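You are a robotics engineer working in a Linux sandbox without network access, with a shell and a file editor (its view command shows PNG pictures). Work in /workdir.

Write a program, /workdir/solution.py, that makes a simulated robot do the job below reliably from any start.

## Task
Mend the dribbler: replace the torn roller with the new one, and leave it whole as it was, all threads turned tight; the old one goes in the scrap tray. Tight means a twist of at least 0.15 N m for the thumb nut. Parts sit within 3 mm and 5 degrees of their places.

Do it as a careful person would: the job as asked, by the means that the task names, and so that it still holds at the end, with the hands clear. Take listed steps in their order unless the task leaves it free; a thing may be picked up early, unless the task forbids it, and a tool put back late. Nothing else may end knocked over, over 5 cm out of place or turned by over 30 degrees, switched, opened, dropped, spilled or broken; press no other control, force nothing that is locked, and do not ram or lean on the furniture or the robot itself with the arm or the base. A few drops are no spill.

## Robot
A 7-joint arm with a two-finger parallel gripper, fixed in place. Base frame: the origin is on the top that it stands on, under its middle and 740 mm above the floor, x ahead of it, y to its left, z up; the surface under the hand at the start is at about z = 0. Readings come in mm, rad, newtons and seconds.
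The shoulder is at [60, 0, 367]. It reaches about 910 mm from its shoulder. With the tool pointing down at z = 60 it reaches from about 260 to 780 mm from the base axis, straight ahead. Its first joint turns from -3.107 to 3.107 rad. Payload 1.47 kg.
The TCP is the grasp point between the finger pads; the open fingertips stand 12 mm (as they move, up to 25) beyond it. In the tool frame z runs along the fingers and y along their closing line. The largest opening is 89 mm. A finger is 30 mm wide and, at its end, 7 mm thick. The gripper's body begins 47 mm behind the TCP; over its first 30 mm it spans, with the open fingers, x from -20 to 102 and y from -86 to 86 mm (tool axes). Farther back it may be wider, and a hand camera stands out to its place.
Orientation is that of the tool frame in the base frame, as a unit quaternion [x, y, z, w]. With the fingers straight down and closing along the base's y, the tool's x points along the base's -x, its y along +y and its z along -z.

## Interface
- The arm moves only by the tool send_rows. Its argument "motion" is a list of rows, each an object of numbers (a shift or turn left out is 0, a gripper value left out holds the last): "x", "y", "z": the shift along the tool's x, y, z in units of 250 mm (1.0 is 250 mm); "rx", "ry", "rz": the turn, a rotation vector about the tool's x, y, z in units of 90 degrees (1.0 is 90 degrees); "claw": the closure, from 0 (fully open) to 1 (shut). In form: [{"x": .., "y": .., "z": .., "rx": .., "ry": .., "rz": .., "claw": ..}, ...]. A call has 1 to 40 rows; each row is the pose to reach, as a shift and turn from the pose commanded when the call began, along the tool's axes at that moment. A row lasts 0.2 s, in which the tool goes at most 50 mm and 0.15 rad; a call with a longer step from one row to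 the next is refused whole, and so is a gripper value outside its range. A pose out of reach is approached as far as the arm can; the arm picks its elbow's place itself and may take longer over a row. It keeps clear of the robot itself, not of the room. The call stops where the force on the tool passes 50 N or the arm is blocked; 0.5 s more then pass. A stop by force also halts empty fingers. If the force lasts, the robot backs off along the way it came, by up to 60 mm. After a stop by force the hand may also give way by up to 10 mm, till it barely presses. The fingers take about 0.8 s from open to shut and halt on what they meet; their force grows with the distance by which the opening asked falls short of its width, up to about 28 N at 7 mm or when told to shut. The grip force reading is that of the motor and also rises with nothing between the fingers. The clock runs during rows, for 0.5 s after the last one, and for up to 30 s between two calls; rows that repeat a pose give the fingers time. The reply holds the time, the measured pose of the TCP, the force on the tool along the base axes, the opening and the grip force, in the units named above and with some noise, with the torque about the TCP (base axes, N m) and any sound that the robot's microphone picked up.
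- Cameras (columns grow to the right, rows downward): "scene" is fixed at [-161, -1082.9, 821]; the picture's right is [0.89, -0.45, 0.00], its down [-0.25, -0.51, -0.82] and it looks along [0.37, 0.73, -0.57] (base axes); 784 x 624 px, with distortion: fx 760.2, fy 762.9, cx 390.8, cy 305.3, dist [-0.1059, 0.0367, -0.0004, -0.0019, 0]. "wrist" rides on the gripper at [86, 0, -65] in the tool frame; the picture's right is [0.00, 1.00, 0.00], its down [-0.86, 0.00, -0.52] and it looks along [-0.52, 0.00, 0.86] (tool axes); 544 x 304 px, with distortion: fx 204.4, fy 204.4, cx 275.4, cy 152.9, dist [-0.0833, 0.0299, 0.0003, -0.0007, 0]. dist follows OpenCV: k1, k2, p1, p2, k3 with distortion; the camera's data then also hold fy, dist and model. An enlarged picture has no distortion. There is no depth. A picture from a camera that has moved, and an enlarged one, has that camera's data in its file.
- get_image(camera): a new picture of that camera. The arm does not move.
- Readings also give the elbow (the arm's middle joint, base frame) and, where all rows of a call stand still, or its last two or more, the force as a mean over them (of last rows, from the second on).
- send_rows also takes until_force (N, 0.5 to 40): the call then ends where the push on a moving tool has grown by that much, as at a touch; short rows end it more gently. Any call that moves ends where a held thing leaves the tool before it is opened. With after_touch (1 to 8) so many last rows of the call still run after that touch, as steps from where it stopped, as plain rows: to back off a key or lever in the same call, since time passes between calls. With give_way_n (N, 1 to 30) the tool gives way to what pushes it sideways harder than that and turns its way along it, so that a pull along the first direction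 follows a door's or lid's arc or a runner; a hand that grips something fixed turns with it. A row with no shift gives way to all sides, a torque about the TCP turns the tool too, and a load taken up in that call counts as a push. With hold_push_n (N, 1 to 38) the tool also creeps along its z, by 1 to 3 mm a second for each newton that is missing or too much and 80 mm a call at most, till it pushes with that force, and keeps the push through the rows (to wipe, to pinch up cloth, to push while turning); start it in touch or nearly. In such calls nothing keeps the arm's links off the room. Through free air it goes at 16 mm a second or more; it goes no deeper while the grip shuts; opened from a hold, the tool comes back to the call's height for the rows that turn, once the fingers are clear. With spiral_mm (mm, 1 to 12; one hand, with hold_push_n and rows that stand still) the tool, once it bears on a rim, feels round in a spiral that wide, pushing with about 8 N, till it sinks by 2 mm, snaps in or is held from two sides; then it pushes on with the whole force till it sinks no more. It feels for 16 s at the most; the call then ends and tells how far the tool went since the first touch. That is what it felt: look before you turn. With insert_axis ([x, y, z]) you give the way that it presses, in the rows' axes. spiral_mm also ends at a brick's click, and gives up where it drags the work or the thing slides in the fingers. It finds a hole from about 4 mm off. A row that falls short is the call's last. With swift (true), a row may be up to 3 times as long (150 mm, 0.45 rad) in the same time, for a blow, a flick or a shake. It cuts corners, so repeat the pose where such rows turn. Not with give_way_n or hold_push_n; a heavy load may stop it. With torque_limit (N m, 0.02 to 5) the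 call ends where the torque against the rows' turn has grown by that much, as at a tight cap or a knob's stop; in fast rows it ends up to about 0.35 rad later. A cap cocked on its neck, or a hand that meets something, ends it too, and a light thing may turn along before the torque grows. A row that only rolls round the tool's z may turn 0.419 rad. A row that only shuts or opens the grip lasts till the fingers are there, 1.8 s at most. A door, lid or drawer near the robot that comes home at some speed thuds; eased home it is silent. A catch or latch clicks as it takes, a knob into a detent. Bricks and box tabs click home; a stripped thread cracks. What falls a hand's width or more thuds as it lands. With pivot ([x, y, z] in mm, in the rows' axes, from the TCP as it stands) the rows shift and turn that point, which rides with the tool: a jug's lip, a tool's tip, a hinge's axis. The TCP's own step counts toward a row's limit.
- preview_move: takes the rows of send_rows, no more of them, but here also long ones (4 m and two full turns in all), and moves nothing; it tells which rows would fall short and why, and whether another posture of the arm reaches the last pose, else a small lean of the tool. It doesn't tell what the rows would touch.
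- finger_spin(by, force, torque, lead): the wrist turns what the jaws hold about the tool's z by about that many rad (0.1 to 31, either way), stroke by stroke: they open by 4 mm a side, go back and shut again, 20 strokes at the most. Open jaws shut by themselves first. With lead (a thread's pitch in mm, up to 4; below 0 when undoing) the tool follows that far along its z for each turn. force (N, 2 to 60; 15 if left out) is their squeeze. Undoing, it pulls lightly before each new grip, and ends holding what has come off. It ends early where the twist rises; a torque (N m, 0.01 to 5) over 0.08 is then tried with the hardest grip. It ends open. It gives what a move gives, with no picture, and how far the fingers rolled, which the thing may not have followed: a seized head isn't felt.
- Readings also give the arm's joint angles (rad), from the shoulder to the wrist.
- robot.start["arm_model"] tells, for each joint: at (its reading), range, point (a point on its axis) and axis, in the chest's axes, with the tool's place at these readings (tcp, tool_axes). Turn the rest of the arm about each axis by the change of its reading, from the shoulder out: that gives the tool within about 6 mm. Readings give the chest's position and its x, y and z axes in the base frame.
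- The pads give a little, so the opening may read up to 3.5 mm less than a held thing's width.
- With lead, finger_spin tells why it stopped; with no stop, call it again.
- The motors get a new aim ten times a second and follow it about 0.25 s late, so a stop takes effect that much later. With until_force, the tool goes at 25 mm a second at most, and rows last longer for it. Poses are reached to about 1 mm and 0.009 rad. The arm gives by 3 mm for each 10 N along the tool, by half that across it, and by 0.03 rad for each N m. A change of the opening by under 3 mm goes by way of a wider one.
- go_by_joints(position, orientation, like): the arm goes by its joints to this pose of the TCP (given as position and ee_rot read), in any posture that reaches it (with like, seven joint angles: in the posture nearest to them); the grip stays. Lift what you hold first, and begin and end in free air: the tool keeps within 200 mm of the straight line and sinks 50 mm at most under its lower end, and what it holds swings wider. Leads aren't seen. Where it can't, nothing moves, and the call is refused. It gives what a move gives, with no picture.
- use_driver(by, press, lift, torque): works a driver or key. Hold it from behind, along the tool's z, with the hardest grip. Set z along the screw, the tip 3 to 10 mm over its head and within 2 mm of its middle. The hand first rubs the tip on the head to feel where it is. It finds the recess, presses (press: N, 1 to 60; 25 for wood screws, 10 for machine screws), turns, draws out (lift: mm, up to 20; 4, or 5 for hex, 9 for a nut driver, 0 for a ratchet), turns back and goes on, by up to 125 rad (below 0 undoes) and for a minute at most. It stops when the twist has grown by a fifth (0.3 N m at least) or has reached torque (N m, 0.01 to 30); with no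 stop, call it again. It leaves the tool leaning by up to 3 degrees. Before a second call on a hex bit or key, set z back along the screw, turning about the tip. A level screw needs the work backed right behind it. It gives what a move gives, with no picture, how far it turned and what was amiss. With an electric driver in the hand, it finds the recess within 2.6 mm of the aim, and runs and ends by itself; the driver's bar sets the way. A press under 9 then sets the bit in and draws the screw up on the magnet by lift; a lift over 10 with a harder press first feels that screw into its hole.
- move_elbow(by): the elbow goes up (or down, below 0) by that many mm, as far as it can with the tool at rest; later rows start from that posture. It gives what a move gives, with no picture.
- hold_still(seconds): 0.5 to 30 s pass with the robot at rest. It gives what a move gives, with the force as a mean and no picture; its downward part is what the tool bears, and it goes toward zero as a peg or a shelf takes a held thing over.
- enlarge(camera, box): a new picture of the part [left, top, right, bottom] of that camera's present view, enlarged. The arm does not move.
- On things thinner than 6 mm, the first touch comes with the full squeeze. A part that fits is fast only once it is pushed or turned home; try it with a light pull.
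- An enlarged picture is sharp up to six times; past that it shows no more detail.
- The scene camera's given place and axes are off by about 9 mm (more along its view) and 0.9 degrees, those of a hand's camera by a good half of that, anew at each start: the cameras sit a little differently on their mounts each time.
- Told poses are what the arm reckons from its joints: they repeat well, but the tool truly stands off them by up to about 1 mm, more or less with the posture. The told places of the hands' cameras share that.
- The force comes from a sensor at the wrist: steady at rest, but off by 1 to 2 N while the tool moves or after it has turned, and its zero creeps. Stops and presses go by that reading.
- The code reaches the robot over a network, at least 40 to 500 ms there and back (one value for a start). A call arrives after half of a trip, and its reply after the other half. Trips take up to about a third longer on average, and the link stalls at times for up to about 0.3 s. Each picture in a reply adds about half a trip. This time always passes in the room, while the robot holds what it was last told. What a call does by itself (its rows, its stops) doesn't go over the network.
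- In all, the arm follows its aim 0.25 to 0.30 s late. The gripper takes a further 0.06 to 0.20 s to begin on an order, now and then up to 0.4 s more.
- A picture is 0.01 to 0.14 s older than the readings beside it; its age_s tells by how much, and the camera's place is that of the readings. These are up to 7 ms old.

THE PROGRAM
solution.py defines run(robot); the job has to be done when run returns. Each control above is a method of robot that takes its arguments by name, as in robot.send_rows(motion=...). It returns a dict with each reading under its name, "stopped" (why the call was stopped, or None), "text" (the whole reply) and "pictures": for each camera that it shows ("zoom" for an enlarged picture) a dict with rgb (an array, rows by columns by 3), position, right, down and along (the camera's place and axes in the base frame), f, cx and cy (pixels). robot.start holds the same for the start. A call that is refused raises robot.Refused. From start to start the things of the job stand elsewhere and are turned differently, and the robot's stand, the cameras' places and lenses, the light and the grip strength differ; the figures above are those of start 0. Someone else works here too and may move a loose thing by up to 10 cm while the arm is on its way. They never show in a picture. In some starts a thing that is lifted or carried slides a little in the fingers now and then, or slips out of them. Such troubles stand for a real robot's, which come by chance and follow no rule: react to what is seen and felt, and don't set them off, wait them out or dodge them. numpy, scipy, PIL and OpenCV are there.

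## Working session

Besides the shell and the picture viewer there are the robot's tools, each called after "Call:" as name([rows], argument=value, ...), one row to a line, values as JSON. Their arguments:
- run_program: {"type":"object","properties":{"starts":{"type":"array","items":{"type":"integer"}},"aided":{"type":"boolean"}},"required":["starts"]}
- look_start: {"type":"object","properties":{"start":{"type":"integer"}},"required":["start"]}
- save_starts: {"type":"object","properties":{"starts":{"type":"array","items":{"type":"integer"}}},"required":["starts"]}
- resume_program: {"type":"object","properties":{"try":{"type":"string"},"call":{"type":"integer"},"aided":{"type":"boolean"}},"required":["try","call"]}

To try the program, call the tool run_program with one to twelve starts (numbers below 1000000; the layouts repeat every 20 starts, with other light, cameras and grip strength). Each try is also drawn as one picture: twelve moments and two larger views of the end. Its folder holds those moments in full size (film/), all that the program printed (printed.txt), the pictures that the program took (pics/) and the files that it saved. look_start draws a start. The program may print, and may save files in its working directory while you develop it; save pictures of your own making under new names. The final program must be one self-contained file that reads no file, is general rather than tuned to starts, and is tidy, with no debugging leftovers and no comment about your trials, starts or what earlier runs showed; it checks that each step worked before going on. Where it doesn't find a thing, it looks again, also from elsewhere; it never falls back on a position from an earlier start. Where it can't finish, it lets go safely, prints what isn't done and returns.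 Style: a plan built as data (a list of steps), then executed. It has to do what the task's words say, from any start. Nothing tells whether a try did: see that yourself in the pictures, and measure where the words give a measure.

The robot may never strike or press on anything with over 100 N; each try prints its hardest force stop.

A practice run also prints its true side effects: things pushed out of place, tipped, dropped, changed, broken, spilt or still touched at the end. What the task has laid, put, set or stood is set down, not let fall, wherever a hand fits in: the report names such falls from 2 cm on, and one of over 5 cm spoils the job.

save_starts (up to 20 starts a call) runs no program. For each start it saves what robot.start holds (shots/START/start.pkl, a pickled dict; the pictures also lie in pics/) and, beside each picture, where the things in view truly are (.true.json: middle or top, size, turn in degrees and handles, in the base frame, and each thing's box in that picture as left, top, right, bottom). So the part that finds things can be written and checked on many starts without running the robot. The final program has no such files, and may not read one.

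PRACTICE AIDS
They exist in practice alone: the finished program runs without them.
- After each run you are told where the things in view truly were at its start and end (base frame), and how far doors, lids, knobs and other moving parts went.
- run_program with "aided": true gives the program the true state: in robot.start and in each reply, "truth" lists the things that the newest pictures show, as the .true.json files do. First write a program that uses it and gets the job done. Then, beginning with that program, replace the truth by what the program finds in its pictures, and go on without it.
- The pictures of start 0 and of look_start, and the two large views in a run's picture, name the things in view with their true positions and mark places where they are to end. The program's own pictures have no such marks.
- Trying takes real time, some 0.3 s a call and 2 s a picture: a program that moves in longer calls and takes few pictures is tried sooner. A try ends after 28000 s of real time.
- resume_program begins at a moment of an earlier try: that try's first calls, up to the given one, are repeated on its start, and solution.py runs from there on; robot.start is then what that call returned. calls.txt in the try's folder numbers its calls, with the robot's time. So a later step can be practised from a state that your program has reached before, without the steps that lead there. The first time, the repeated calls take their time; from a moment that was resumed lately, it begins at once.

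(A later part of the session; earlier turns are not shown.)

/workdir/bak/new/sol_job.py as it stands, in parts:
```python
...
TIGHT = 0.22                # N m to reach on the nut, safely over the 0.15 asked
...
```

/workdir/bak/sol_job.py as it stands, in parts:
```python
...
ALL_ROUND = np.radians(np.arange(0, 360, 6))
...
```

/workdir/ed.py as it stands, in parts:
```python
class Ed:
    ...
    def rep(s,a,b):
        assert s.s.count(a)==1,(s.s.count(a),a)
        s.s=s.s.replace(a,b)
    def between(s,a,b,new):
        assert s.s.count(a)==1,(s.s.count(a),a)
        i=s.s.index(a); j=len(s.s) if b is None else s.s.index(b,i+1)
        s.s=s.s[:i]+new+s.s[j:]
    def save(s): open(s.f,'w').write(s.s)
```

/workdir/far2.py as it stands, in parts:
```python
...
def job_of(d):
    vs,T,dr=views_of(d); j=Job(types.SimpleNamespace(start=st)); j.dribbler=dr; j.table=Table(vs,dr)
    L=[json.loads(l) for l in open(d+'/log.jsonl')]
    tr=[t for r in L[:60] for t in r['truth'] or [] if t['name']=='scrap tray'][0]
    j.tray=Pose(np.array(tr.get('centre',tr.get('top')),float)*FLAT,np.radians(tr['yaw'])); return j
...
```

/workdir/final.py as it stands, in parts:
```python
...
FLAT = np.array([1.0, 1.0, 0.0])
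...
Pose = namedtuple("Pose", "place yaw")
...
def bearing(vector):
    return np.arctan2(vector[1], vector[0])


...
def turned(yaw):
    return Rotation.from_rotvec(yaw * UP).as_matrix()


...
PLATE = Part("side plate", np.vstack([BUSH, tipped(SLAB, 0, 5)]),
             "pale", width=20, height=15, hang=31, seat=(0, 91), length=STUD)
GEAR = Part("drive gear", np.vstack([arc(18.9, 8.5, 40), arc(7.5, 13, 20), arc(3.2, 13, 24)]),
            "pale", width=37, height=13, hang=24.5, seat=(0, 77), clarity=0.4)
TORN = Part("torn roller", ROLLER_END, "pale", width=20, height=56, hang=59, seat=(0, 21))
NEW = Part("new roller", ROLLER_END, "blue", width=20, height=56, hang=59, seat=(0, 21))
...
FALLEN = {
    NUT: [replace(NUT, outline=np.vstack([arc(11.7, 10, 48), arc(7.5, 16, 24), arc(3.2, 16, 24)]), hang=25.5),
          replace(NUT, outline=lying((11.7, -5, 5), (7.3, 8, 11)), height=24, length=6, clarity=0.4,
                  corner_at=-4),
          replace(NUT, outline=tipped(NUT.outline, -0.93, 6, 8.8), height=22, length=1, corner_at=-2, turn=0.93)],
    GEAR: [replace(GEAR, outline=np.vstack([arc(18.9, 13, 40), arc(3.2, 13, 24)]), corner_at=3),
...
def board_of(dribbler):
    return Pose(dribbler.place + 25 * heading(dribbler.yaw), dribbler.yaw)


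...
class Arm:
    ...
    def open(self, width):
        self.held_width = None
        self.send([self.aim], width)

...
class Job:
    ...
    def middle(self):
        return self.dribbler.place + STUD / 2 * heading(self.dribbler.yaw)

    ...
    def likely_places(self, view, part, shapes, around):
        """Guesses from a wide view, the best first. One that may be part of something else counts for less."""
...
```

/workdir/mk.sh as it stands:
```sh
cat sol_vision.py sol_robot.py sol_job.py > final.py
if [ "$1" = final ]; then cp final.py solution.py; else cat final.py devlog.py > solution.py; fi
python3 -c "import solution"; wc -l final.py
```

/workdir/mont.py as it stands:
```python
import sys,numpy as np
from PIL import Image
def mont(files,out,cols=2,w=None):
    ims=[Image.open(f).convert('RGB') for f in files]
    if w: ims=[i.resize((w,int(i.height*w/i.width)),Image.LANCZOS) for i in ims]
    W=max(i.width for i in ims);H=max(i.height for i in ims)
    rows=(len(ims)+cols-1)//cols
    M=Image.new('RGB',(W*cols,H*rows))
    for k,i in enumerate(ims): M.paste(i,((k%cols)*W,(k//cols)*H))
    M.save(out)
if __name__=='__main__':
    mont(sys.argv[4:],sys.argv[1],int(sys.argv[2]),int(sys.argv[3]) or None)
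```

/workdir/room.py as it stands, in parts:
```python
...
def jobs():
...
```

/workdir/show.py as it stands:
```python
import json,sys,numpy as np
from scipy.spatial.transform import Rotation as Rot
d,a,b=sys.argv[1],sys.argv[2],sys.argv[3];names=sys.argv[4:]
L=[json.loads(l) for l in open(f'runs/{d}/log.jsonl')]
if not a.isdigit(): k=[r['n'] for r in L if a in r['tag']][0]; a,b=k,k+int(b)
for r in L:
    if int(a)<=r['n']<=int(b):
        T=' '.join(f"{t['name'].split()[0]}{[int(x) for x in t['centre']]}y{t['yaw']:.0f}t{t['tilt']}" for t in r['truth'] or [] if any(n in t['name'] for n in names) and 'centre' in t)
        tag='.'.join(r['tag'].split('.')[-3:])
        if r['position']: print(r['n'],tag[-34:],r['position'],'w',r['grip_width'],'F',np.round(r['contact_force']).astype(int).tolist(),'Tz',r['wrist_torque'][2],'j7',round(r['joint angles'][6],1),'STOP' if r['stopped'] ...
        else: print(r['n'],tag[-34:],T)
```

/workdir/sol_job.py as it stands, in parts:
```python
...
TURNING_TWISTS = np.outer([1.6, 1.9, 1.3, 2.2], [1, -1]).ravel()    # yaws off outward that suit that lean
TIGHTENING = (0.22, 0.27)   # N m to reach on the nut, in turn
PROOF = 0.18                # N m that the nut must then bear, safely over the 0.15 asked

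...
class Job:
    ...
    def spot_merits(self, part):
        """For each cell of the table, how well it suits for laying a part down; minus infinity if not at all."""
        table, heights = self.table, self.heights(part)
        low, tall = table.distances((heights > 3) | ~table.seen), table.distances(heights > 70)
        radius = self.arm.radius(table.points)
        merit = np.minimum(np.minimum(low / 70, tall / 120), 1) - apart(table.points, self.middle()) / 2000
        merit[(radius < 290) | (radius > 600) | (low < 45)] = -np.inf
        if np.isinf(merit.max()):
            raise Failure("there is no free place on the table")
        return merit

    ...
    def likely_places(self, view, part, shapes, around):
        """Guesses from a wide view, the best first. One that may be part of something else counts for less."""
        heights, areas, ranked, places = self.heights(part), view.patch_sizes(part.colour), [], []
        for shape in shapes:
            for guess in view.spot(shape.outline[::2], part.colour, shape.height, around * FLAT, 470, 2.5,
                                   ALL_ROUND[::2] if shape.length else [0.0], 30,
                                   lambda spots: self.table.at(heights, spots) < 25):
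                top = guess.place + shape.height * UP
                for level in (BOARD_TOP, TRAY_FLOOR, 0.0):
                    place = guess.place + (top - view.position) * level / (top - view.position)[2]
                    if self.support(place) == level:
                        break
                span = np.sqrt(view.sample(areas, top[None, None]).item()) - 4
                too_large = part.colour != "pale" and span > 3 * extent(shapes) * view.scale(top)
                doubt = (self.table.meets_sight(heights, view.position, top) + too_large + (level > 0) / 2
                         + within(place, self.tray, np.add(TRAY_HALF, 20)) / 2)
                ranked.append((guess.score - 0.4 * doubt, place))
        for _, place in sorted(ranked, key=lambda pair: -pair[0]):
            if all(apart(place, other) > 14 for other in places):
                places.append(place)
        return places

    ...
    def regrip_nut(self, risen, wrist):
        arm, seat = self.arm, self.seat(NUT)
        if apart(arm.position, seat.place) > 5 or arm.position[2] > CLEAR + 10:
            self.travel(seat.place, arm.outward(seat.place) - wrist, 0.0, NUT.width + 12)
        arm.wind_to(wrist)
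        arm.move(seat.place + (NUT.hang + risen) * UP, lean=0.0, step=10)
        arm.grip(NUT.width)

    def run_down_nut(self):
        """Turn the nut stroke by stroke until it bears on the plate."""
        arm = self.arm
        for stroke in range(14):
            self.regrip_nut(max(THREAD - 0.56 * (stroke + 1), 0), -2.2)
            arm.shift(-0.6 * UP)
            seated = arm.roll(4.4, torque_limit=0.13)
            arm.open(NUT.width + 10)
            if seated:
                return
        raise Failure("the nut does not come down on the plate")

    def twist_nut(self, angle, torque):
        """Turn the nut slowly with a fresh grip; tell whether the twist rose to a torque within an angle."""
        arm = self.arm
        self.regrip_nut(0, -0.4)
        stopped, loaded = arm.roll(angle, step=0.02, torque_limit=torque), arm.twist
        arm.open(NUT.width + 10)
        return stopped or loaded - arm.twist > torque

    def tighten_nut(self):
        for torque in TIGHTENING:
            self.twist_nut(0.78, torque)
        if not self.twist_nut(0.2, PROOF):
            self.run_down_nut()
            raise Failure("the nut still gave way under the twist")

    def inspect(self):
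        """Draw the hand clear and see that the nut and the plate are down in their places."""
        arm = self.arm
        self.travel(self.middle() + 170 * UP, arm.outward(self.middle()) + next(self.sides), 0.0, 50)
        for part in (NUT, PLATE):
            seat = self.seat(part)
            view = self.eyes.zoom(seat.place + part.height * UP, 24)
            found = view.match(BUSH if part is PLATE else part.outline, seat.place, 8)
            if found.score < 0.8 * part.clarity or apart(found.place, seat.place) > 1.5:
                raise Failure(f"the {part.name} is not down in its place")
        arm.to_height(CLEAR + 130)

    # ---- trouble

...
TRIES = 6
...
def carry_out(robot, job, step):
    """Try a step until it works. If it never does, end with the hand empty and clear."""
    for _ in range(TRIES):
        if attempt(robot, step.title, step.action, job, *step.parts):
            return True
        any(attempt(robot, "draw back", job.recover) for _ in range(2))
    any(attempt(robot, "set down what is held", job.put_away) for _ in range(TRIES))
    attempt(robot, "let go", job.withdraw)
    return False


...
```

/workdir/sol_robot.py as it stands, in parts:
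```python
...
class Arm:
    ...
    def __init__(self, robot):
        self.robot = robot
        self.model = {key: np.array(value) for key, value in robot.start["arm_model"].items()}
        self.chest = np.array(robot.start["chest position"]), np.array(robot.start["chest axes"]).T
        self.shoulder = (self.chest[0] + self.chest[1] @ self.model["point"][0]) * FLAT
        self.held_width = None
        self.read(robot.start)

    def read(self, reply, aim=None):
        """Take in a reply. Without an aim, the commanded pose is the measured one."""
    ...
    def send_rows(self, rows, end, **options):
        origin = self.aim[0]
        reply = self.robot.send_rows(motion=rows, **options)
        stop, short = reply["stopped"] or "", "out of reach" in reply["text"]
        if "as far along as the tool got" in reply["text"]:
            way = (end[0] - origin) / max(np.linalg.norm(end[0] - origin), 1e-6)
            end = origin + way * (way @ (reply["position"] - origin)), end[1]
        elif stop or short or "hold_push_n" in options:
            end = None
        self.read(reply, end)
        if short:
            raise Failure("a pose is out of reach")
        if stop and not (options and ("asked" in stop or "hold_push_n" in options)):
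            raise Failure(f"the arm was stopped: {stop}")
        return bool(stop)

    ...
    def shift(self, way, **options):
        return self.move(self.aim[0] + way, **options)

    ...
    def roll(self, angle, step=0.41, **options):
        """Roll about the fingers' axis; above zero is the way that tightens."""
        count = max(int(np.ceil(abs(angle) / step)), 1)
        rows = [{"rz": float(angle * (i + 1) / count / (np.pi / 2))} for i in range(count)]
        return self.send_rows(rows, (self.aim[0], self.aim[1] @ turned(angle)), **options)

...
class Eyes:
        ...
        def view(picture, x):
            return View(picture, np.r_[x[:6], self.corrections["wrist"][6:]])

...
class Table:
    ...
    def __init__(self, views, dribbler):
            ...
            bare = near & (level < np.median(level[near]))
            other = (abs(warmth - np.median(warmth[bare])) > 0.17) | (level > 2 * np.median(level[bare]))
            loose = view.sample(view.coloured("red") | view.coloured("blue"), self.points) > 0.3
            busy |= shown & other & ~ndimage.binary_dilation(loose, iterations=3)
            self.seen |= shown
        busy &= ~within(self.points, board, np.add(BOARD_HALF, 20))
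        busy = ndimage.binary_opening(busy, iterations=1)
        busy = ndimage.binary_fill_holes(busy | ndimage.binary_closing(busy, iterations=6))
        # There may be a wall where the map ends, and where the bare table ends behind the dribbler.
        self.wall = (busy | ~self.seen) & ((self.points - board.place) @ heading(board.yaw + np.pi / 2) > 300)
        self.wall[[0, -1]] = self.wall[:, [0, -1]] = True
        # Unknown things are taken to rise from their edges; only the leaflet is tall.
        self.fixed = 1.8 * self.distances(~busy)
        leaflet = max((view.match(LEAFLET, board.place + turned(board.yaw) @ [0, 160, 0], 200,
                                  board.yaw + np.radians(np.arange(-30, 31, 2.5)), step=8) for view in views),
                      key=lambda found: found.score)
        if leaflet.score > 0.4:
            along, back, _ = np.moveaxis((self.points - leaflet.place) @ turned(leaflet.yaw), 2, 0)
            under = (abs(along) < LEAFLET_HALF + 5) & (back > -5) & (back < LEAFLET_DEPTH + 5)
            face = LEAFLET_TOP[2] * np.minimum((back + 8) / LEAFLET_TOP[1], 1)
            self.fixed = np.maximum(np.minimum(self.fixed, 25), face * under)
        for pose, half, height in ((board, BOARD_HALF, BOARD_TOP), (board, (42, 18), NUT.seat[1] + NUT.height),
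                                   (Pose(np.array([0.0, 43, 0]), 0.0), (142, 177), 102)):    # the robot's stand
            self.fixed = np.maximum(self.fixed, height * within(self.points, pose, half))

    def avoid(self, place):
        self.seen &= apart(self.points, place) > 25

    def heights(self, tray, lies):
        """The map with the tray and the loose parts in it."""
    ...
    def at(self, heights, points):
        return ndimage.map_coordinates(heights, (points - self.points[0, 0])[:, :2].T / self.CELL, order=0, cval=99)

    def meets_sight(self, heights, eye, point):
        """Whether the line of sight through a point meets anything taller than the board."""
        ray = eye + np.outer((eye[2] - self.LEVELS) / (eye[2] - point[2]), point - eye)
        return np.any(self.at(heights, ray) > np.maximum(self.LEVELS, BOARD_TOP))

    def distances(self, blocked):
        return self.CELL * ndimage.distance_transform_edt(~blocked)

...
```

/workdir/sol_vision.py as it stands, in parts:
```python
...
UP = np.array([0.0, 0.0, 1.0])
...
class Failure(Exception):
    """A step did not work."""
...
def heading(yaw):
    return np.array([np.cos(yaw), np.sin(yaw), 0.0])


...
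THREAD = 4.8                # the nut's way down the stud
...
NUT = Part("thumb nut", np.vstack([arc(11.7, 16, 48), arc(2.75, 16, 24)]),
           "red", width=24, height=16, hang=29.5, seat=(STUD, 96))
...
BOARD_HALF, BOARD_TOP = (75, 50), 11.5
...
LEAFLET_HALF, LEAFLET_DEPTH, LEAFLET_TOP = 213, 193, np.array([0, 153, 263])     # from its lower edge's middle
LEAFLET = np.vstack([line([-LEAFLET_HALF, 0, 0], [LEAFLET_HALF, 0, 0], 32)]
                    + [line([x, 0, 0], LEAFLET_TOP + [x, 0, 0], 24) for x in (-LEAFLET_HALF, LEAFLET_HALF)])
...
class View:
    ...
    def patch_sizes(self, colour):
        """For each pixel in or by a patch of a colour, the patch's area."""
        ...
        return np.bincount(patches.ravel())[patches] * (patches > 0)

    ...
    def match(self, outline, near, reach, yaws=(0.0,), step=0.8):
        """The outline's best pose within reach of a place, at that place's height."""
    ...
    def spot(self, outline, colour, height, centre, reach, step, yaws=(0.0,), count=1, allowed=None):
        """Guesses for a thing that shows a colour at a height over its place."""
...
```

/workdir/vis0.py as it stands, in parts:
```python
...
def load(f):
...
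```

```bash
cd /workdir; python3 - <<'E'
import json,glob,numpy as np,os
from final import *
for d in sorted(glob.glob('runs/*')):
    if not os.path.exists(d+'/log.jsonl'): continue
    L=[json.loads(l) for l in open(d+'/log.jsonl')]
    s=[(l['n'],l.get('tag','')[-40:],l['stopped'][:70]) for l in L if l.get('stopped') and 'asked' not in l['stopped'] and 'hold_push_n' not in l.get('opt',{})]
    if s: print(d,len(s),s[0])
print()
seen=set()
for f in sorted(glob.glob('shots/*/pics/*scene*.true.json')+glob.glob('shots/*/*scene*.true.json')):
    n=int(f.split('/')[1])%20
    if n in seen: continue
    T=json.load(open(f)); T=T['things'] if isinstance(T,dict) and 'things' in T else T
    T={t['name']:t for t in T}
    try:
        a,b=np.array(T['drive gear']['centre'],float),np.array(T['thumb nut']['centre'],float)
        dr=Pose(a*FLAT,bearing(b-a)); bd=board_of(dr)
        g=lambda k: np.round((np.array(T[k].get('centre',T[k].get('top')),float)-bd.place)@turned(bd.yaw))[:2]
        print(n,'roller',g('new roller'),'tray',g('scrap tray'),'leaflet',g('leaflet')); seen.add(n)
    except KeyError as e: pass
E
```

```text
runs/012_start10 1 (146, 'fit', 'stopped in row 3: it sank and bears again, or is held from two sides; ')
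runs/012_start21 1 (160, 'fit', 'stopped in row 3: it sank and bears again, or is held from two sides; ')
runs/012_start4 1 (111, 'tray', "stopped in row 3: the arm was blocked (arm near the robot's body); the")
runs/012_start5 2 (146, 'fit', 'stopped in row 3: it sank and bears again, or is held from two sides; ')
runs/013_start19 1 (270, 'start_nut.bring.travel.<genexpr>', 'stopped in row 8: the held thing left the tool; the commanded pose is ')
runs/014_start103 1 (184, 'fit.bring.travel', 'stopped in row 11: the held thing left the tool; the commanded pose is')
runs/014_start108 1 (143, 'scrap.set_down.feel_to.to_height', "stopped in row 5: the arm was blocked (arm near the robot's body); the")
runs/014_start117 1 (144, 'scrap.search.view_from_above.travel', 'stopped in row 7: the held thing left the tool; the commanded pose is ')
runs/015_start117 1 (144, 'scrap.search.view_from_above.travel', 'stopped in row 8: the held thing left the tool; the commanded pose is ')
runs/015_start204 4 (145, 'scrap.set_down.feel_to.to_height', "stopped in row 5: the arm was blocked (arm near the robot's body); the")
runs/015_start219 2 (101, 'park.set_down.travel', 'stopped in row 16: the held thing left the tool; the commanded pose is')
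runs/017_start238 3 (101, 'park.set_down.travel', 'stopped in row 19: the held thing left the tool; the commanded pose is')
runs/021_start2 5 (527, 'park.set_down.travel', 'stopped in row 10: the arm was blocked (forearm on something outside);')
runs/024_start403 1 (101, 'park.set_down.travel', 'stopped in row 20: the held thing left the tool; the commanded pose is')
runs/027_start420 1 (115, 'park.set_down.travel', 'stopped in row 4: the held thing left the tool; the commanded pose is ')
runs/027_start434 1 (146, 'recover.to_height', 'stopped in row 3: the held thing left the tool; the commanded pose is ')
runs/027_start437 2 (103, 'park.set_down.to_height', 'stopped in row 3: the held thing left the tool; the commanded pose is ')
runs/028_start445 1 (636, 'spoil.set_down.travel', 'stopped in row 10: the held thing left the tool; the commanded pose is')
runs/028_start450 1 (646, 'start_nut.bring.hold_over.travel', 'stopped in row 20: the held thing left the tool; the commanded pose is')
runs/028_start456 1 (235, 'recover.to_height', 'stopped in row 3: the held thing left the tool; the commanded pose is ')
runs/029_start450 2 (476, 'recover.to_height', 'stopped in row 1: the held thing left the tool; the commanded pose is ')
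runs/029_start463 1 (131, 'recover.to_height', 'stopped in row 2: the held thing left the tool; the commanded pose is ')
runs/029_start468 6 (170, 'scrap._e.examine.look_round.travel', 'stopped in row 7: the force on the tool passed its limit at 50 N (the ')

1 roller [-44.  83.] tray [-157.   30.] leaflet [-46. 255.]
10 roller [ 123. -138.] tray [-177.  -53.] leaflet [121. 161.]
12 roller [109.  -1.] tray [-183. -129.] leaflet [ 80. 199.]
13 roller [ 37. 107.] tray [-153.  -52.] leaflet [-12. 273.]
16 roller [111. 136.] tray [-165.   66.] leaflet [-116.  276.]
19 roller [107.  49.] tray [-194.  -12.] leaflet [-31. 212.]
2 roller [152. -64.] tray [-197.  -74.] leaflet [-67. 266.]
3 roller [  86. -110.] tray [-230.   21.] leaflet [-48. 256.]
8 roller [120.  24.] tray [-184.    6.] leaflet [-21. 281.]
```

```bash
cd /workdir; mkdir -p bak/c7; cp sol_*.py bak/c7/; cat ed.py; cat > e17.py <<'E'
from ed import Ed
r=Ed('sol_robot.py')
r.rep('''        self.held_width = None
        self.read(robot.start)
''','''        self.held_width = None
        self.bumps = 0
        self.read(robot.start)
''')
r.rep('''            end = None
        self.read(reply, end)
''','''            end = None
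        self.bumps += "passed its limit" in stop
        self.read(reply, end)
''')
r.between('''        # There may be a wall where the map ends''','''        for pose, half, height in ((board''','''        # There may be a wall where the map ends, and where the bare table ends behind the dribbler.
        self.backward = heading(board.yaw + np.pi / 2)
        self.rear = board.place + 300 * self.backward
        self.wall = (busy | ~self.seen) & ((self.points - self.rear) @ self.backward > 0)
        self.wall[[0, -1]] = self.wall[:, [0, -1]] = True
        # Unknown things are taken to rise from their edges; only the leaflet is tall.
        self.fixed = 1.8 * self.distances(~busy)
        self.leaflet = np.zeros_like(self.fixed)
        found = max((view.match(LEAFLET, board.place + 160 * self.backward, 200,
                                board.yaw + np.radians(np.arange(-30, 31, 2.5)), step=8) for view in views),
                    key=lambda sighting: sighting.score)
        if found.score > 0.4:
            along, back, _ = np.moveaxis((self.points - found.place) @ turned(found.yaw), 2, 0)
            under = (abs(along) < LEAFLET_HALF + 5) & (back > -5) & (back < LEAFLET_DEPTH + 5)
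            self.leaflet = under * LEAFLET_TOP[2] * np.minimum((back + 8) / LEAFLET_TOP[1], 1)
            self.fixed = np.maximum(np.minimum(self.fixed, 25), self.leaflet)
            self.rear = found.place + LEAFLET_DEPTH * self.backward
''')
r.rep('''    def avoid(self, place):
''','''    def by_wall(self, points):
        """Whether points lie so far back that the hand could meet a wall there."""
        return (self.rear - points) @ self.backward < 120

    def avoid(self, place):
''')
r.save()
j=Ed('sol_job.py')
j.rep('''(radius > 600) | (low < 45)]''','''(radius > 600) | (low < 45) | table.by_wall(table.points)]''')
j.between('''        heights, areas, ranked, places =''','''                for level in (BOARD_TOP''','''        table, heights, areas = self.table, self.heights(part), view.patch_sizes(part.colour)
        ranked, places = [], []
        for shape in shapes:
            for guess in view.spot(shape.outline[::2], part.colour, shape.height, around * FLAT, 470, 2.5,
                                   ALL_ROUND[::2] if shape.length else [0.0], 30,
                                   lambda spots: (table.at(heights, spots) < 25) & ~table.by_wall(spots)):
                top = guess.place + shape.height * UP
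                if table.meets_sight(table.leaflet, view.position, top):
                    continue
''')
j.rep("doubt = (self.table.meets_sight(","doubt = (table.meets_sight(")
j.rep('''TIGHTENING = (0.22, 0.27)   # N m to reach on the nut, in turn
''','''SNUG, TIGHT = 0.22, 0.27    # N m to reach on the nut, in turn
''')
j.between('''    def run_down_nut(self):''','''    def inspect(self):''','''    def twist_nut(self, angle, torque):
        """Turn the nut slowly with a fresh grip, up to a torque; returns the twist that it bore."""
        arm = self.arm
        self.regrip_nut(0, -0.4)
        stopped, loaded = arm.roll(angle, step=0.02, torque_limit=torque), arm.twist
        arm.open(NUT.width + 10)
        return torque if stopped else loaded - arm.twist

    def run_down_nut(self):
        """Turn the nut stroke by stroke until it bears on the plate."""
        arm = self.arm
        for stroke in range(18):
            self.regrip_nut(max(THREAD - 0.56 * (stroke + 1), 0), -2.2)
            arm.shift(-0.6 * UP)
            stopped = arm.roll(4.4, torque_limit=0.13)
            arm.open(NUT.width + 10)
            # The sensor's zero shifts over a long stroke, so a short one has to bear the stop out.
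            if stopped and self.twist_nut(0.78, SNUG) > 0.06:
                return
        raise Failure("the nut does not come down on the plate")

    def tighten_nut(self):
        self.twist_nut(0.78, TIGHT)
        if all(self.twist_nut(0.2, PROOF) < PROOF for _ in range(3)):
            self.run_down_nut()
            raise Failure("the nut still gave way under the twist")

''')
j.rep('''    """Try a step until it works. If it never does, end with the hand empty and clear."""
    for _ in range(TRIES):
''','''    """Try a step until it works or has hit something twice. If it fails, end with the hand empty and clear."""
    job.arm.bumps = 0
    for _ in range(TRIES):
''')
j.rep('''job.recover) for _ in range(2))
''','''job.recover) for _ in range(2))
        if job.arm.bumps > 1:
            break
''')
j.save()
E
python3 e17.py; sh mk.sh; cat far2.py; grep -n "passed its limit\|as asked\|asked" runs/027_start420/log.jsonl | grep -o '"stopped": "[^"]*"' | sed 's/row [0-9]*//; s/[0-9.]\+/N/g' | sort | uniq -c
```

```text
class Ed:
    def __init__(s,f): s.f=f; s.s=open(f).read()
    def rep(s,a,b):
        assert s.s.count(a)==1,(s.s.count(a),a)
        s.s=s.s.replace(a,b)
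    def between(s,a,b,new):
        assert s.s.count(a)==1,(s.s.count(a),a)
        i=s.s.index(a); j=len(s.s) if b is None else s.s.index(b,i+1)
        s.s=s.s[:i]+new+s.s[j:]
    def save(s): open(s.f,'w').write(s.s)
1415 final.py
import os,glob,json,pickle,sys,types,time,numpy as np
from final import *
from leaf import views_of
from shp import view,PARTS
st=pickle.load(open('shots/0/start.pkl','rb'))
def job_of(d):
    vs,T,dr=views_of(d); j=Job(types.SimpleNamespace(start=st)); j.dribbler=dr; j.table=Table(vs,dr)
    L=[json.loads(l) for l in open(d+'/log.jsonl')]
    tr=[t for r in L[:60] for t in r['truth'] or [] if t['name']=='scrap tray'][0]
    j.tray=Pose(np.array(tr.get('centre',tr.get('top')),float)*FLAT,np.radians(tr['yaw'])); return j
for d in sorted(sum([glob.glob(a) for a in sys.argv[1:]],[])):
    j=job_of(d); fs=sorted(glob.glob(d+'/p*examine*view_from_above.look.png'))
    for f in fs[::max(1,len(fs)//3)][:4]:
        v,T=view(f); j.loose={}
        for p in PARTS.values():
            t=T.get(p.name)
            if t and t['centre'][2]<40 and not (p is NEW and t['centre'][2]>35):
                y=np.radians(t['yaw']); j.loose[p]=Lie(p,np.array(t['centre'])*FLAT-(24*heading(y) if p is PLATE else 0),y)
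        out=[]
        for p,l in j.loose.items():
            if not v.shows(l.place+10*UP) or p.name[:4] not in os.environ["P"]: continue
            t0=time.time(); R=j.likely_places(v,p,[p,*FALLEN[p]],v.position); c=np.array(T[p.name]['centre'])
            k=[i for i,r in enumerate(R) if apart(r,c)<(36 if p is PLATE else 22)]
            out.append(f"{p.name[:4]} t{T[p.name]['tilt']} #{k[0] if k else '-'} {time.time()-t0:.0f}s")
        print(d[5:],f.split('/')[-1][:4],'; '.join(out),flush=True)
     12 "stopped": "stopped in : the force on the tool changed by as much as was asked; the commanded pose now lies on the row's line, as far along as the tool got"
      3 "stopped": "stopped in : the torque grew by the amount asked; the commanded pose is now the measured one"
```

```bash
cd /workdir; cat > wallchk.py <<'E'
import json,glob,numpy as np
from final import *
import room
from shp import view
for n,j in sorted(room.jobs(),key=lambda p:p[0]):
    t=j.table; sl=lambda p: round((t.rear-p)@t.backward-120)
    print(n,'leaflet',t.leaflet.max()>0,'slack: roller',sl(j.loose[NEW].place),'tray',sl(j.tray.place),'parts',[sl(j.loose[p].place) for p in (NUT,PLATE,GEAR)],'rear',round((t.rear-j.dribbler.place)@t.backward))
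import sys; sys.argv=['x']
from far2 import job_of
j=job_of('runs/029_start468'); v,T=view(glob.glob('runs/029_start468/p166*.png')[0])
print(np.round(j.likely_places(v,TORN,[TORN,*FALLEN[TORN]],j.middle())[:8]))
E
time python3 wallchk.py
```

```text
0 leaflet True slack: roller 199 tray 209 parts [351, 343, 423] rear 335
1 leaflet True slack: roller 150 tray 202 parts [371, 360, 439] rear 353
2 leaflet True slack: roller 307 tray 317 parts [379, 371, 403] rear 363
3 leaflet True slack: roller 342 tray 212 parts [371, 340, 425] rear 353
4 leaflet True slack: roller 239 tray 255 parts [362, 354, 434] rear 346
5 leaflet True slack: roller 365 tray 223 parts [406, 389, 343] rear 387
6 leaflet True slack: roller 315 tray 228 parts [371, 362, 385] rear 352
7 leaflet True slack: roller 167 tray 267 parts [297, 284, 343] rear 279
8 leaflet True slack: roller 236 tray 254 parts [396, 388, 444] rear 380
9 leaflet True slack: roller 232 tray 328 parts [383, 372, 374] rear 364
10 leaflet True slack: roller 276 tray 191 parts [274, 330, 334] rear 258
11 leaflet True slack: roller 335 tray 349 parts [401, 159, 397] rear 382
12 leaflet True slack: roller 179 tray 307 parts [316, 304, 169] rear 297
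13 leaflet True slack: roller 144 tray 303 parts [390, 379, 153] rear 372
14 leaflet True slack: roller 393 tray 178 parts [328, 312, 396] rear 312
15 leaflet True slack: roller 134 tray 314 parts [397, 385, 154] rear 378
16 leaflet True slack: roller 120 tray 189 parts [394, 383, 385] rear 375
17 leaflet True slack: roller 312 tray 160 parts [321, 310, 281] rear 302
18 leaflet True slack: roller 336 tray 230 parts [333, 121, 404] rear 340
19 leaflet True slack: roller 142 tray 203 parts [330, 318, 321] rear 311
[[  50. -359.    0.]
 [  42. -416.    0.]
 [  42. -449.    0.]
 [ 230. -144.    0.]
 [ 131. -335.   12.]
 [ 133. -354.   12.]
 [  58. -454.    0.]
 [  55. -409.    0.]]
real	0m52.461s
user	0m46.721s
sys	0m5.973s
```

```bash
cd /workdir; sh mk.sh; cat devtest.py >> solution.py
```

```text
1415 final.py
```

Call:
run_program(starts=[468,502,510,516,527,539], aided=true)

```text
start 468: the program ran to its end; ended at 1660 s after 864 calls; force stops 0; side effects: none; picture: runs/030_start468/film.png
truly, at the start (base frame, mm): new roller middle [194.0, -470.0, 28.0], turned -135.0 degrees; drive gear middle [170.0, -325.0, 84.0], turned -90.0 degrees; side plate middle [170.0, -349.0, 98.0], turned -90.0 degrees; thumb nut middle [170.0, -373.0, 104.0], turned -90.0 degrees; torn roller middle [170.0, -325.0, 49.0], turned -90.0 degrees; scrap tray top [176.0, -166.0, 4.0], turned -79.0 degrees; leaflet middle [451.0, -329.0, 133.0], turned -103.0 degrees; scrap tray middle [176.0, -166.0, 15.0], turned -79.0 degrees
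truly, at the end (base frame, mm): new roller middle [170.0, -325.0, 49.0], turned -58.0 degrees; drive gear middle [170.0, -325.0, 84.0], turned 159.0 degrees; side plate middle [170.0, -350.0, 98.0], turned -90.0 degrees; thumb nut middle [170.0, -373.0, 104.0], turned -109.0 degrees; torn roller middle [197.0, -193.0, 32.0], turned -105.0 degrees; scrap tray top [176.0, -166.0, 4.0], turned -79.0 degrees; scrap tray middle [176.0, -166.0, 15.0], turned -79.0 degrees; leaflet middle [451.0, -329.0, 133.0], turned -103.0 degrees

spoiled torn roller [(90, [19, -553, 10])]; ex 1 true [90] n 188; ex 0 true [180] n 209; 
spoiled new roller [(90, [20, -552, 10])]; ex 1 true [90] n 273; ex 0 true [180] n 294; 
spoiled drive gear [(180, [-59, -510, 7])]; ex 1 true [180] n 375; ex 2 true [90] n 396; ex 2 true [90] n 419; ex 2 true [90] n 442; ex 0 true [0] n 463; 
spoiled side plate [(169, [14, -449, 5])]; ex 2 true [169] n 526; ex 2 true [169] n 551; ex 0 true [0] n 571; 
spoiled thumb nut [(180, [-25, -420, 8])]; ex 1 true [180] n 647; ex 2 true [90] n 668; ex 2 true [90] n 693; ex 0 true [0] n 713; The dribbler is mended and the torn roller is in the scrap tray.
t 1659.7 calls 864

start 502: the program ran to its end; ended at 405 s after 197 calls; force stops 0; side effects: none; picture: runs/030_start502/film.png
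truly, at the start (base frame, mm): new roller middle [294.0, -248.0, 28.0], turned -167.0 degrees; drive gear middle [230.0, -425.0, 84.0], turned 90.0 degrees; side plate middle [230.0, -401.0, 98.0], turned 90.0 degrees; thumb nut middle [230.0, -377.0, 104.0], turned 90.0 degrees; torn roller middle [230.0, -425.0, 49.0], turned 90.0 degrees; scrap tray top [304.0, -597.0, 4.0], turned 117.0 degrees
truly, at the end (base frame, mm): new roller middle [294.0, -248.0, 28.0], turned -167.0 degrees; drive gear middle [230.0, -425.0, 84.0], turned 90.0 degrees; side plate middle [317.0, -369.0, 8.0], turned 50.0 degrees; thumb nut middle [366.0, -401.0, 8.0], turned -178.0 degrees; torn roller middle [230.0, -425.0, 49.0], turned 90.0 degrees; scrap tray top [304.0, -597.0, 4.0], turned 117.0 degrees; scrap tray middle [304.0, -597.0, 15.0], turned 117.0 degrees; leaflet middle [-36.0, -467.0, 133.0], turned 98.0 degrees
lay the side plate aside: the part slipped out of the fingers
ex 0 true [0] n 122; lay the side plate aside: the fingers met something on their way down to the side plate
ex 0 true [0] n 138; lay the side plate aside: the fingers met something on their way down to the side plate
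ex 0 true [0] n 154; lay the side plate aside: the fingers met something on their way down to the side plate
ex 0 true [0] n 170; lay the side plate aside: the fingers met something on their way down to the side plate
ex 0 true [0] n 186; lay the side plate aside: the fingers met something on their way down to the side plate
Not done: lay the side plate aside; lay the drive gear aside; take the torn roller off; spoil torn roller; put the torn roller in the scrap tray; spoil new roller; fit the new roller; spoil drive gear; fit the drive gear; spoil side plate; fit the side plate; spoil thumb nut; start the thumb nut on its thread; run the thumb nut down; tighten the thumb nut; check the dribbler with the hand clear
t 404.8 calls 197

start 510: the program ran to its end; ended at 224 s after 134 calls; force stops 0; side effects: none; picture: runs/030_start510/film.png
truly, at the start (base frame, mm): new roller middle [82.0, -473.0, 28.0], turned -166.0 degrees; drive gear middle [220.0, -325.0, 84.0], turned -90.0 degrees; side plate middle [220.0, -349.0, 98.0], turned -90.0 degrees; thumb nut middle [220.0, -373.0, 104.0], turned -90.0 degrees; torn roller middle [220.0, -325.0, 49.0], turned -90.0 degrees; scrap tray top [167.0, -173.0, 4.0], turned -67.0 degrees; scrap tray middle [167.0, -173.0, 15.0], turned -67.0 degrees; leaflet middle [381.0, -471.0, 133.0], turned -94.0 degrees
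truly, at the end (base frame, mm): new roller middle [82.0, -473.0, 28.0], turned -166.0 degrees; drive gear middle [220.0, -325.0, 84.0], turned -90.0 degrees; side plate middle [220.0, -349.0, 98.0], turned -90.0 degrees; thumb nut middle [6.0, -165.0, 8.0], turned 64.0 degrees; torn roller middle [220.0, -325.0, 49.0], turned -90.0 degrees; scrap tray top [167.0, -173.0, 4.0], turned -67.0 degrees; scrap tray middle [167.0, -173.0, 15.0], turned -67.0 degrees
lay the thumb nut aside: the part slipped out of the fingers
ex 1 true [180] n 118; lay the thumb nut aside: a pose is out of reach
lay the thumb nut aside: a pose is out of reach
lay the thumb nut aside: a pose is out of reach
lay the thumb nut aside: a pose is out of reach
lay the thumb nut aside: a pose is out of reach
Not done: lay the thumb nut aside; lay the side plate aside; lay the drive gear aside; take the torn roller off; spoil torn roller; put the torn roller in the scrap tray; spoil new roller; fit the new roller; spoil drive gear; fit the drive gear; spoil side plate; fit the side plate; spoil thumb nut; start the thumb nut on its thread; run the thumb nut down; tighten the thumb nut; check the dribbler with the hand clear
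t 223.6 calls 134

start 516: the program ran to its end; ended at 1799 s after 909 calls; force stops 0; side effects: none; picture: runs/030_start516/film.png
truly, at the start (base frame, mm): new roller middle [648.0, -145.0, 28.0], turned -27.0 degrees; drive gear middle [456.0, -145.0, 84.0], turned -45.0 degrees; side plate middle [473.0, -162.0, 98.0], turned -45.0 degrees; thumb nut middle [490.0, -179.0, 104.0], turned -45.0 degrees; torn roller middle [456.0, -145.0, 49.0], turned -45.0 degrees; scrap tray top [404.0, 1.0, 4.0], turned -21.0 degrees; leaflet middle [587.0, 115.0, 133.0], turned -47.0 degrees; scrap tray middle [404.0, 1.0, 15.0], turned -21.0 degrees
truly, at the end (base frame, mm): new roller middle [456.0, -144.0, 49.0], turned -105.0 degrees; drive gear middle [456.0, -144.0, 84.0], turned -54.0 degrees; side plate middle [474.0, -162.0, 98.0], turned -45.0 degrees; thumb nut middle [490.0, -179.0, 104.0], turned -124.0 degrees; torn roller middle [402.0, 1.0, 32.0], turned -60.0 degrees; scrap tray top [404.0, 1.0, 4.0], turned -21.0 degrees; scrap tray middle [404.0, 1.0, 15.0], turned -21.0 degrees; leaflet middle [587.0, 115.0, 133.0], turned -47.0 degrees

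spoiled torn roller [(90, [278, -312, 10])]; ex 1 true [90] n 186; ex 1 true [90] n 210; ex 0 true [180] n 232; 
spoiled new roller [(90, [283, -313, 10])]; ex 1 true [90] n 301; ex 1 true [90] n 324; ex 0 true [180] n 345; 
spoiled drive gear [(180, [283, -318, 7])]; ex 1 true [180] n 421; ex 1 true [180] n 445; ex 2 true [90] n 467; ex 2 true [90] n 492; ex 2 true [90] n 515; ex 0 true [0] n 535; 
ex 0 true [0] n 576; spoiled side plate [(169, [426, -360, 5])]; ex 2 true [169] n 622; ex 2 true [169] n 649; ex 0 true [0] n 671; 
spoiled thumb nut [(180, [353, -327, 8])]; ex 1 true [180] n 749; ex 2 true [90] n 770; ex 2 true [90] n 793; ex 0 true [0] n 814; The dribbler is mended and the torn roller is in the scrap tray.
t 1798.4 calls 909

start 527: the program ran to its end; ended at 1694 s after 876 calls; force stops 0; side effects: none; picture: runs/030_start527/film.png
truly, at the start (base frame, mm): new roller middle [371.0, -68.0, 28.0], turned -43.0 degrees; drive gear middle [492.0, -180.0, 84.0], turned -45.0 degrees; side plate middle [508.0, -197.0, 98.0], turned -45.0 degrees; thumb nut middle [525.0, -214.0, 104.0], turned -45.0 degrees; torn roller middle [492.0, -180.0, 49.0], turned -45.0 degrees; scrap tray top [289.0, -126.0, 4.0], turned -43.0 degrees; scrap tray middle [289.0, -126.0, 15.0], turned -43.0 degrees; leaflet middle [692.0, -127.0, 133.0], turned -37.0 degrees
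truly, at the end (base frame, mm): new roller middle [492.0, -180.0, 49.0], turned -135.0 degrees; drive gear middle [492.0, -180.0, 84.0], turned -56.0 degrees; side plate middle [509.0, -197.0, 98.0], turned -45.0 degrees; thumb nut middle [525.0, -214.0, 104.0], turned -133.0 degrees; torn roller middle [306.0, -135.0, 32.0], turned -60.0 degrees; scrap tray top [289.0, -126.0, 4.0], turned -43.0 degrees; leaflet middle [692.0, -127.0, 133.0], turned -37.0 degrees; scrap tray middle [289.0, -126.0, 15.0], turned -43.0 degrees

spoiled torn roller [(90, [370, -404, 10])]; ex 1 true [90] n 176; put the torn roller in the scrap tray: the part slipped out of the fingers
ex 1 true [90] n 194; ex 1 true [90] n 216; ex 0 true [0] n 236; 
spoiled new roller [(90, [371, -405, 10])]; ex 1 true [90] n 301; ex 1 true [90] n 325; ex 0 true [0] n 345; 
spoiled drive gear [(180, [271, -315, 7])]; ex 1 true [180] n 434; ex 1 true [180] n 456; ex 2 true [90] n 477; ex 2 true [90] n 500; ex 0 true [0] n 522; 
spoiled side plate [(169, [450, -394, 5])]; ex 2 true [169] n 587; ex 2 true [169] n 612; ex 0 true [0] n 632; 
spoiled thumb nut [(180, [369, -352, 8])]; ex 1 true [180] n 716; ex 2 true [90] n 738; ex 2 true [90] n 762; ex 0 true [0] n 783; The dribbler is mended and the torn roller is in the scrap tray.
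t 1693.7 calls 876

start 539: the program ran to its end; ended at 1508 s after 781 calls; force stops 0; side effects: none; picture: runs/030_start539/film.png
truly, at the start (base frame, mm): new roller middle [432.0, 123.0, 28.0], turned -147.0 degrees; drive gear middle [491.0, 251.0, 84.0], turned -135.0 degrees; side plate middle [474.0, 234.0, 98.0], turned -135.0 degrees; thumb nut middle [457.0, 217.0, 104.0], turned -135.0 degrees; torn roller middle [491.0, 251.0, 49.0], turned -135.0 degrees; scrap tray top [602.0, 379.0, 4.0], turned -172.0 degrees; leaflet middle [645.0, 105.0, 133.0], turned -128.0 degrees
truly, at the end (base frame, mm): new roller middle [491.0, 252.0, 49.0], turned 50.0 degrees; drive gear middle [492.0, 251.0, 84.0], turned -60.0 degrees; side plate middle [475.0, 234.0, 98.0], turned -135.0 degrees; thumb nut middle [457.0, 217.0, 104.0], turned -4.0 degrees; torn roller middle [584.0, 368.0, 32.0], turned -70.0 degrees; scrap tray top [602.0, 379.0, 4.0], turned -172.0 degrees; leaflet middle [645.0, 105.0, 133.0], turned -128.0 degrees; scrap tray middle [602.0, 379.0, 15.0], turned -172.0 degrees

spoiled torn roller [(90, [272, 376, 10])]; ex 1 true [90] n 175; ex 1 true [90] n 198; ex 0 true [180] n 219; 
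spoiled new roller [(90, [272, 376, 10])]; ex 1 true [90] n 283; ex 1 true [90] n 308; ex 0 true [0] n 329; 
spoiled drive gear [(180, [264, 315, 7])]; ex 1 true [180] n 407; ex 2 true [90] n 427; fit the drive gear: the part slipped out of the fingers
ex 1 true [180] n 456; ex 1 true [180] n 481; ex 2 true [90] n 501; ex 0 true [0] n 521; 
spoiled side plate [(169, [279, 294, 5])]; ex 2 true [169] n 588; ex 2 true [169] n 614; ex 0 true [0] n 634; 
spoil thumb nut: the part slipped out of the fingers
ex 0 true [0] n 676; The dribbler is mended and the torn roller is in the scrap tray.
t 1508.1 calls 781
```

```bash
cd /workdir; python3 show.py 030_start502 108 140 plate nut | cut -c1-200; python3 show.py 030_start510 96 122 nut | cut -c1-200
```

```text
108 take.take_mounted.travel [230.1, -424.3, 154.5] w 36.0 F [0, 0, 0] Tz 0.01 j7 0.3  side[230, -401, 98]y90t0 thumb[366, -401, 8]y-178t0 
109 take.take_mounted.to_height [230.0, -424.6, 141.9] w 36.0 F [0, 0, 0] Tz 0.0 j7 0.3  side[230, -401, 98]y90t0 thumb[366, -401, 8]y-178t0 
110 close_on.feel_to.to_height [230.1, -424.7, 121.9] w 36.0 F [0, 0, 0] Tz 0.01 j7 0.3  side[230, -401, 98]y90t0 thumb[366, -401, 8]y-178t0 
111 take_mounted.close_on.grip [230.1, -424.8, 122.1] w 20.8 F [0, 0, 0] Tz 0.01 j7 0.3  side[230, -401, 98]y90t0 thumb[366, -401, 8]y-178t0 
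112 take_mounted.lift.to_height [230.2, -424.0, 139.2] w 20.8 F [0, 0, 0] Tz 0.0 j7 0.3  side[230, -400, 115]y90t0 thumb[366, -401, 8]y-178t0 
113 take_mounted.lift.to_height [230.2, -423.8, 161.1] w 20.8 F [0, 0, 0] Tz -0.01 j7 0.3  side[230, -400, 137]y90t0 thumb[366, -401, 8]y-178t0 
114 park.set_down.travel [358.3, -340.3, 161.2] w 0.0 F [0, 0, 0] Tz -0.01 j7 0.7  side[294, -336, 21]y-11t154 thumb[366, -401, 8]y-178t0 
115 examine.look_round.travel [358.4, -340.2, 155.3] w 60.4 F [0, 0, 0] Tz -0.01 j7 -1.8  side[317, -369, 8]y50t0 thumb[366, -401, 8]y-178t0 
116 examine.look_round.travel [358.2, -340.3, 155.2] w 60.4 F [0, 0, 0] Tz 0.0 j7 -1.9  side[317, -369, 8]y50t0 thumb[366, -401, 8]y-178t0 
117 examine.look_round.zoom side[317, -369, 8]y50t0 thumb[366, -401, 8]y-178t0
118 examine.look_round.travel [358.0, -340.2, 154.6] w 60.4 F [0, 0, 0] Tz -0.01 j7 0.0  side[317, -369, 8]y50t0 thumb[366, -401, 8]y-178t0 
119 examine.look_round.zoom side[317, -369, 8]y50t0 thumb[366, -401, 8]y-178t0
120 examine.look_round.travel [358.2, -340.3, 155.2] w 60.4 F [0, 0, 0] Tz 0.04 j7 1.9  side[317, -369, 8]y50t0 thumb[366, -401, 8]y-178t0 
121 examine.look_round.zoom side[317, -369, 8]y50t0 thumb[366, -401, 8]y-178t0
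122 _e.tilt_of.rest [358.4, -340.3, 155.2] w 60.4 F [0, 0, 0] Tz 0.04 j7 1.9  side[317, -369, 8]y50t0 thumb[366, -401, 8]y-178t0 
123 take_loose.approach.travel [314.9, -374.1, 154.6] w 35.6 F [0, 0, 0] Tz -0.01 j7 -0.6  side[317, -369, 8]y50t0 thumb[366, -401, 8]y-178t0 
124 take_loose.approach.travel [300.8, -386.5, 154.8] w 35.6 F [0, 0, 0] Tz -0.01 j7 -1.5  side[317, -369, 8]y50t0 thumb[366, -401, 8]y-178t0 
125 approach.sight.zoom side[317, -369, 8]y50t0 thumb[366, -401, 8]y-178t0
126 take.take_loose.approach [300.0, -386.8, 57.3] w 35.6 F [0, 0, 0] Tz 0.0 j7 -1.5  side[317, -369, 8]y50t0 thumb[366, -401, 8]y-178t0 
127 approach.sight.zoom side[317, -369, 8]y50t0 thumb[366, -401, 8]y-178t0
128 take.take_loose.approach [300.6, -386.9, 57.1] w 35.6 F [0, 0, 0] Tz -0.01 j7 -1.5  side[317, -369, 8]y50t0 thumb[366, -401, 8]y-178t0 
129 close_on.feel_to.to_height [300.5, -387.4, 36.4] w 35.6 F [0, 0, 1] Tz 0.0 j7 -1.5 STOP side[317, -369, 8]y50t0 thumb[366, -401, 8]y-178t0 
130 recover.open [299.8, -386.9, 36.4] w 47.6 F [0, 0, 0] Tz 0.01 j7 -1.5  side[317, -369, 8]y50t0 thumb[366, -401, 8]y-178t0 
131 recover.to_height [300.4, -386.8, 154.7] w 47.6 F [0, 0, 0] Tz 0.0 j7 -1.5  side[317, -369, 8]y50t0 thumb[366, -401, 8]y-178t0 
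132 examine.look_round.travel [300.1, -387.3, 154.5] w 60.4 F [0, 0, 0] Tz 0.0 j7 -1.9  side[317, -369, 8]y50t0 thumb[366, -401, 8]y-178t0 
133 examine.look_round.zoom side[317, -369, 8]y50t0 thumb[366, -401, 8]y-178t0
134 examine.look_round.travel [299.9, -387.5, 154.8] w 60.4 F [0, 0, 0] Tz 0.0 j7 -0.0  side[317, -369, 8]y50t0 thumb[366, -401, 8]y-178t0 
135 examine.look_round.zoom side[317, -369, 8]y50t0 thumb[366, -401, 8]y-178t0
136 examine.look_round.travel [300.5, -386.8, 154.7] w 60.4 F [0, 0, 0] Tz 0.04 j7 1.9  side[317, -369, 8]y50t0 thumb[366, -401, 8]y-178t0 
137 examine.look_round.zoom side[317, -369, 8]y50t0 thumb[366, -401, 8]y-178t0
138 _e.tilt_of.rest [300.5, -387.1, 154.6] w 60.4 F [0, 0, 0] Tz 0.04 j7 1.9  side[317, -369, 8]y50t0 thumb[366, -401, 8]y-178t0 
139 take_loose.approach.travel [300.4, -387.1, 155.0] w 35.6 F [0, 0, 0] Tz 0.0 j7 -0.6  side[317, -369, 8]y50t0 thumb[366, -401, 8]y-178t0 
140 take_loose.approach.travel [300.0, -386.0, 154.8] w 35.6 F [0, 0, 0] Tz 0.0 j7 -1.8  side[317, -369, 8]y50t0 thumb[366, -401, 8]y-178t0 
96 unscrew.roll [219.7, -373.2, 132.1] w 23.9 F [0, 1, -2] Tz 0.03 j7 -2.3  thumb[220, -373, 110]y122t0 
97 unscrew [219.7, -373.2, 131.0] w 23.9 F [0, 1, -2] Tz 0.03 j7 -2.3  thumb[220, -373, 109]y122t0 
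98 unscrew.comes_free.to_height [219.9, -373.3, 134.1] w 23.9 F [0, 0, -2] Tz 0.02 j7 -2.3  thumb[220, -373, 112]y122t0 
99 unscrew.lift.to_height [219.7, -373.1, 137.6] w 23.9 F [0, 0, 0] Tz 0.01 j7 -2.3  thumb[220, -373, 115]y122t0 
100 unscrew.lift.to_height [220.3, -373.5, 159.6] w 23.9 F [0, 0, 0] Tz 0.02 j7 -2.3  thumb[220, -373, 137]y122t0 
101 park.set_down.travel [90.2, -351.7, 160.1] w 0.0 F [0, 0, 0] Tz 0.01 j7 -0.1  thumb[6, -165, 8]y64t178 ['heard: thud']
102 examine.look_round.travel [90.4, -351.3, 154.9] w 60.0 F [0, 0, 0] Tz 0.01 j7 -2.0  thumb[6, -165, 8]y64t180 
103 examine.look_round.zoom thumb[6, -165, 8]y64t180
104 examine.look_round.travel [90.4, -351.3, 154.7] w 60.0 F [0, 0, 0] Tz 0.02 j7 0.0  thumb[6, -165, 8]y64t180 
105 examine.look_round.zoom thumb[6, -165, 8]y64t180
106 examine.look_round.travel [90.3, -352.3, 155.5] w 60.0 F [0, -1, 2] Tz -0.01 j7 2.0  thumb[6, -165, 8]y64t180 
107 examine.look_round.zoom thumb[6, -165, 8]y64t180
108 search.view_from_above.travel [90.2, -351.8, 299.9] w 60.0 F [0, 0, 0] Tz 0.01 j7 0.1  thumb[6, -165, 8]y64t180 
109 search.view_from_above.look thumb[6, -165, 8]y64t180
110 search.finder.zoom thumb[6, -165, 8]y64t180
111 examine.look_round.travel [-24.6, -256.6, 155.1] w 60.0 F [0, 0, 0] Tz 0.02 j7 -1.7  thumb[6, -165, 8]y64t180 
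112 examine.look_round.zoom thumb[6, -165, 8]y64t180
113 look_round.travel.right_elbow [-24.2, -256.6, 155.2] w 60.0 F [0, 0, 0] Tz 0.02 j7 -1.8  thumb[6, -165, 8]y64t180 
114 examine.look_round.travel [-24.5, -256.7, 155.1] w 60.0 F [0, 0, 1] Tz 0.01 j7 0.1  thumb[6, -165, 8]y64t180 
115 examine.look_round.zoom thumb[6, -165, 8]y64t180
116 examine.look_round.travel [-24.5, -256.6, 155.1] w 60.0 F [0, -1, 2] Tz 0.0 j7 1.9  thumb[6, -165, 8]y64t180 
117 examine.look_round.zoom thumb[6, -165, 8]y64t180
118 _e.tilt_of.rest [-24.7, -256.8, 155.4] w 60.0 F [0, -1, 2] Tz -0.01 j7 1.9  thumb[6, -165, 8]y64t180 
119 take_loose.approach.travel [-3.2, -192.4, 155.1] w 39.9 F [0, 0, 1] Tz 0.01 j7 0.7  thumb[6, -165, 8]y64t180 
120 recover.open [-3.2, -192.4, 155.0] w 52.1 F [0, 0, 1] Tz 0.01 j7 0.7  thumb[6, -165, 8]y64t180 
121 take_loose.approach.travel [-3.2, -192.3, 155.0] w 39.9 F [0, 0, 1] Tz 0.01 j7 0.7  thumb[6, -165, 8]y64t180 
122 recover.open [-3.9, -192.0, 154.8] w 52.1 F [0, 0, 1] Tz 0.01 j7 0.7  thumb[6, -165, 8]y64t180 
```

```bash
cd /workdir; python3 mont.py /tmp/m.png 3 640 runs/030_start502/p117*.png runs/030_start502/p119*.png runs/030_start502/p127*.png runs/030_start510/p109*.png runs/030_start510/p110*.png runs/030_start510/p115*.png; cat slips.py; python3 slips.py 'runs/030*'
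```

```text
import json,glob,sys,numpy as np
for d in sorted(sum([glob.glob(a) for a in sys.argv[1:]],[])):
    try: L=[json.loads(l) for l in open(d+'/log.jsonl')]
    except: continue
    prev=None
    for r in L:
        if prev and r['position'] and prev['gripper_force']>20 and prev['grip_width']>15 and r['grip_width']<prev['grip_width']-4:
            T={t['name']:t for t in r['truth'] or [] if 'centre' in t}; P={t['name']:t for t in prev['truth'] or [] if 'centre' in t}
            mv=[(k.split()[1],[int(x) for x in P[k]['centre']],[int(x) for x in T[k]['centre']],T[k]['tilt']) for k in T if k in P and np.linalg.norm(np.subtract(T[k]['centre'],P[k]['centre']))>3]
            print(d[5:].replace('start',''),r['n'],r['tag'][-26:],'t',int(r['time']),np.round(prev['position']).astype(int).tolist(),np.round(r['position']).astype(int).tolist(),'S' if r['stopped'] else '-',*mv)
        if r['position']: prev=r
030_502 114 park.set_down.travel t 204 [230, -424, 161] [358, -340, 161] - ('plate', [230, -400, 137], [294, -336, 21], 154)
030_510 101 park.set_down.travel t 164 [220, -374, 160] [90, -352, 160] - ('nut', [220, -373, 137], [6, -165, 8], 178)
030_527 187 take_loose.set_down.travel t 336 [377, -398, 156] [385, -389, 156] S ('roller', [369, -405, 141], [391, -429, 10], 90)
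030_539 438 take_loose.set_down.travel t 810 [251, 339, 163] [291, 271, 163] - ('gear', [250, 341, 149], [323, 262, 32], 88)
030_539 666 spoil.set_down.travel t 1295 [376, 332, 160] [372, 331, 159] S ('nut', [376, 332, 138], [388, 338, 8], 0)
```

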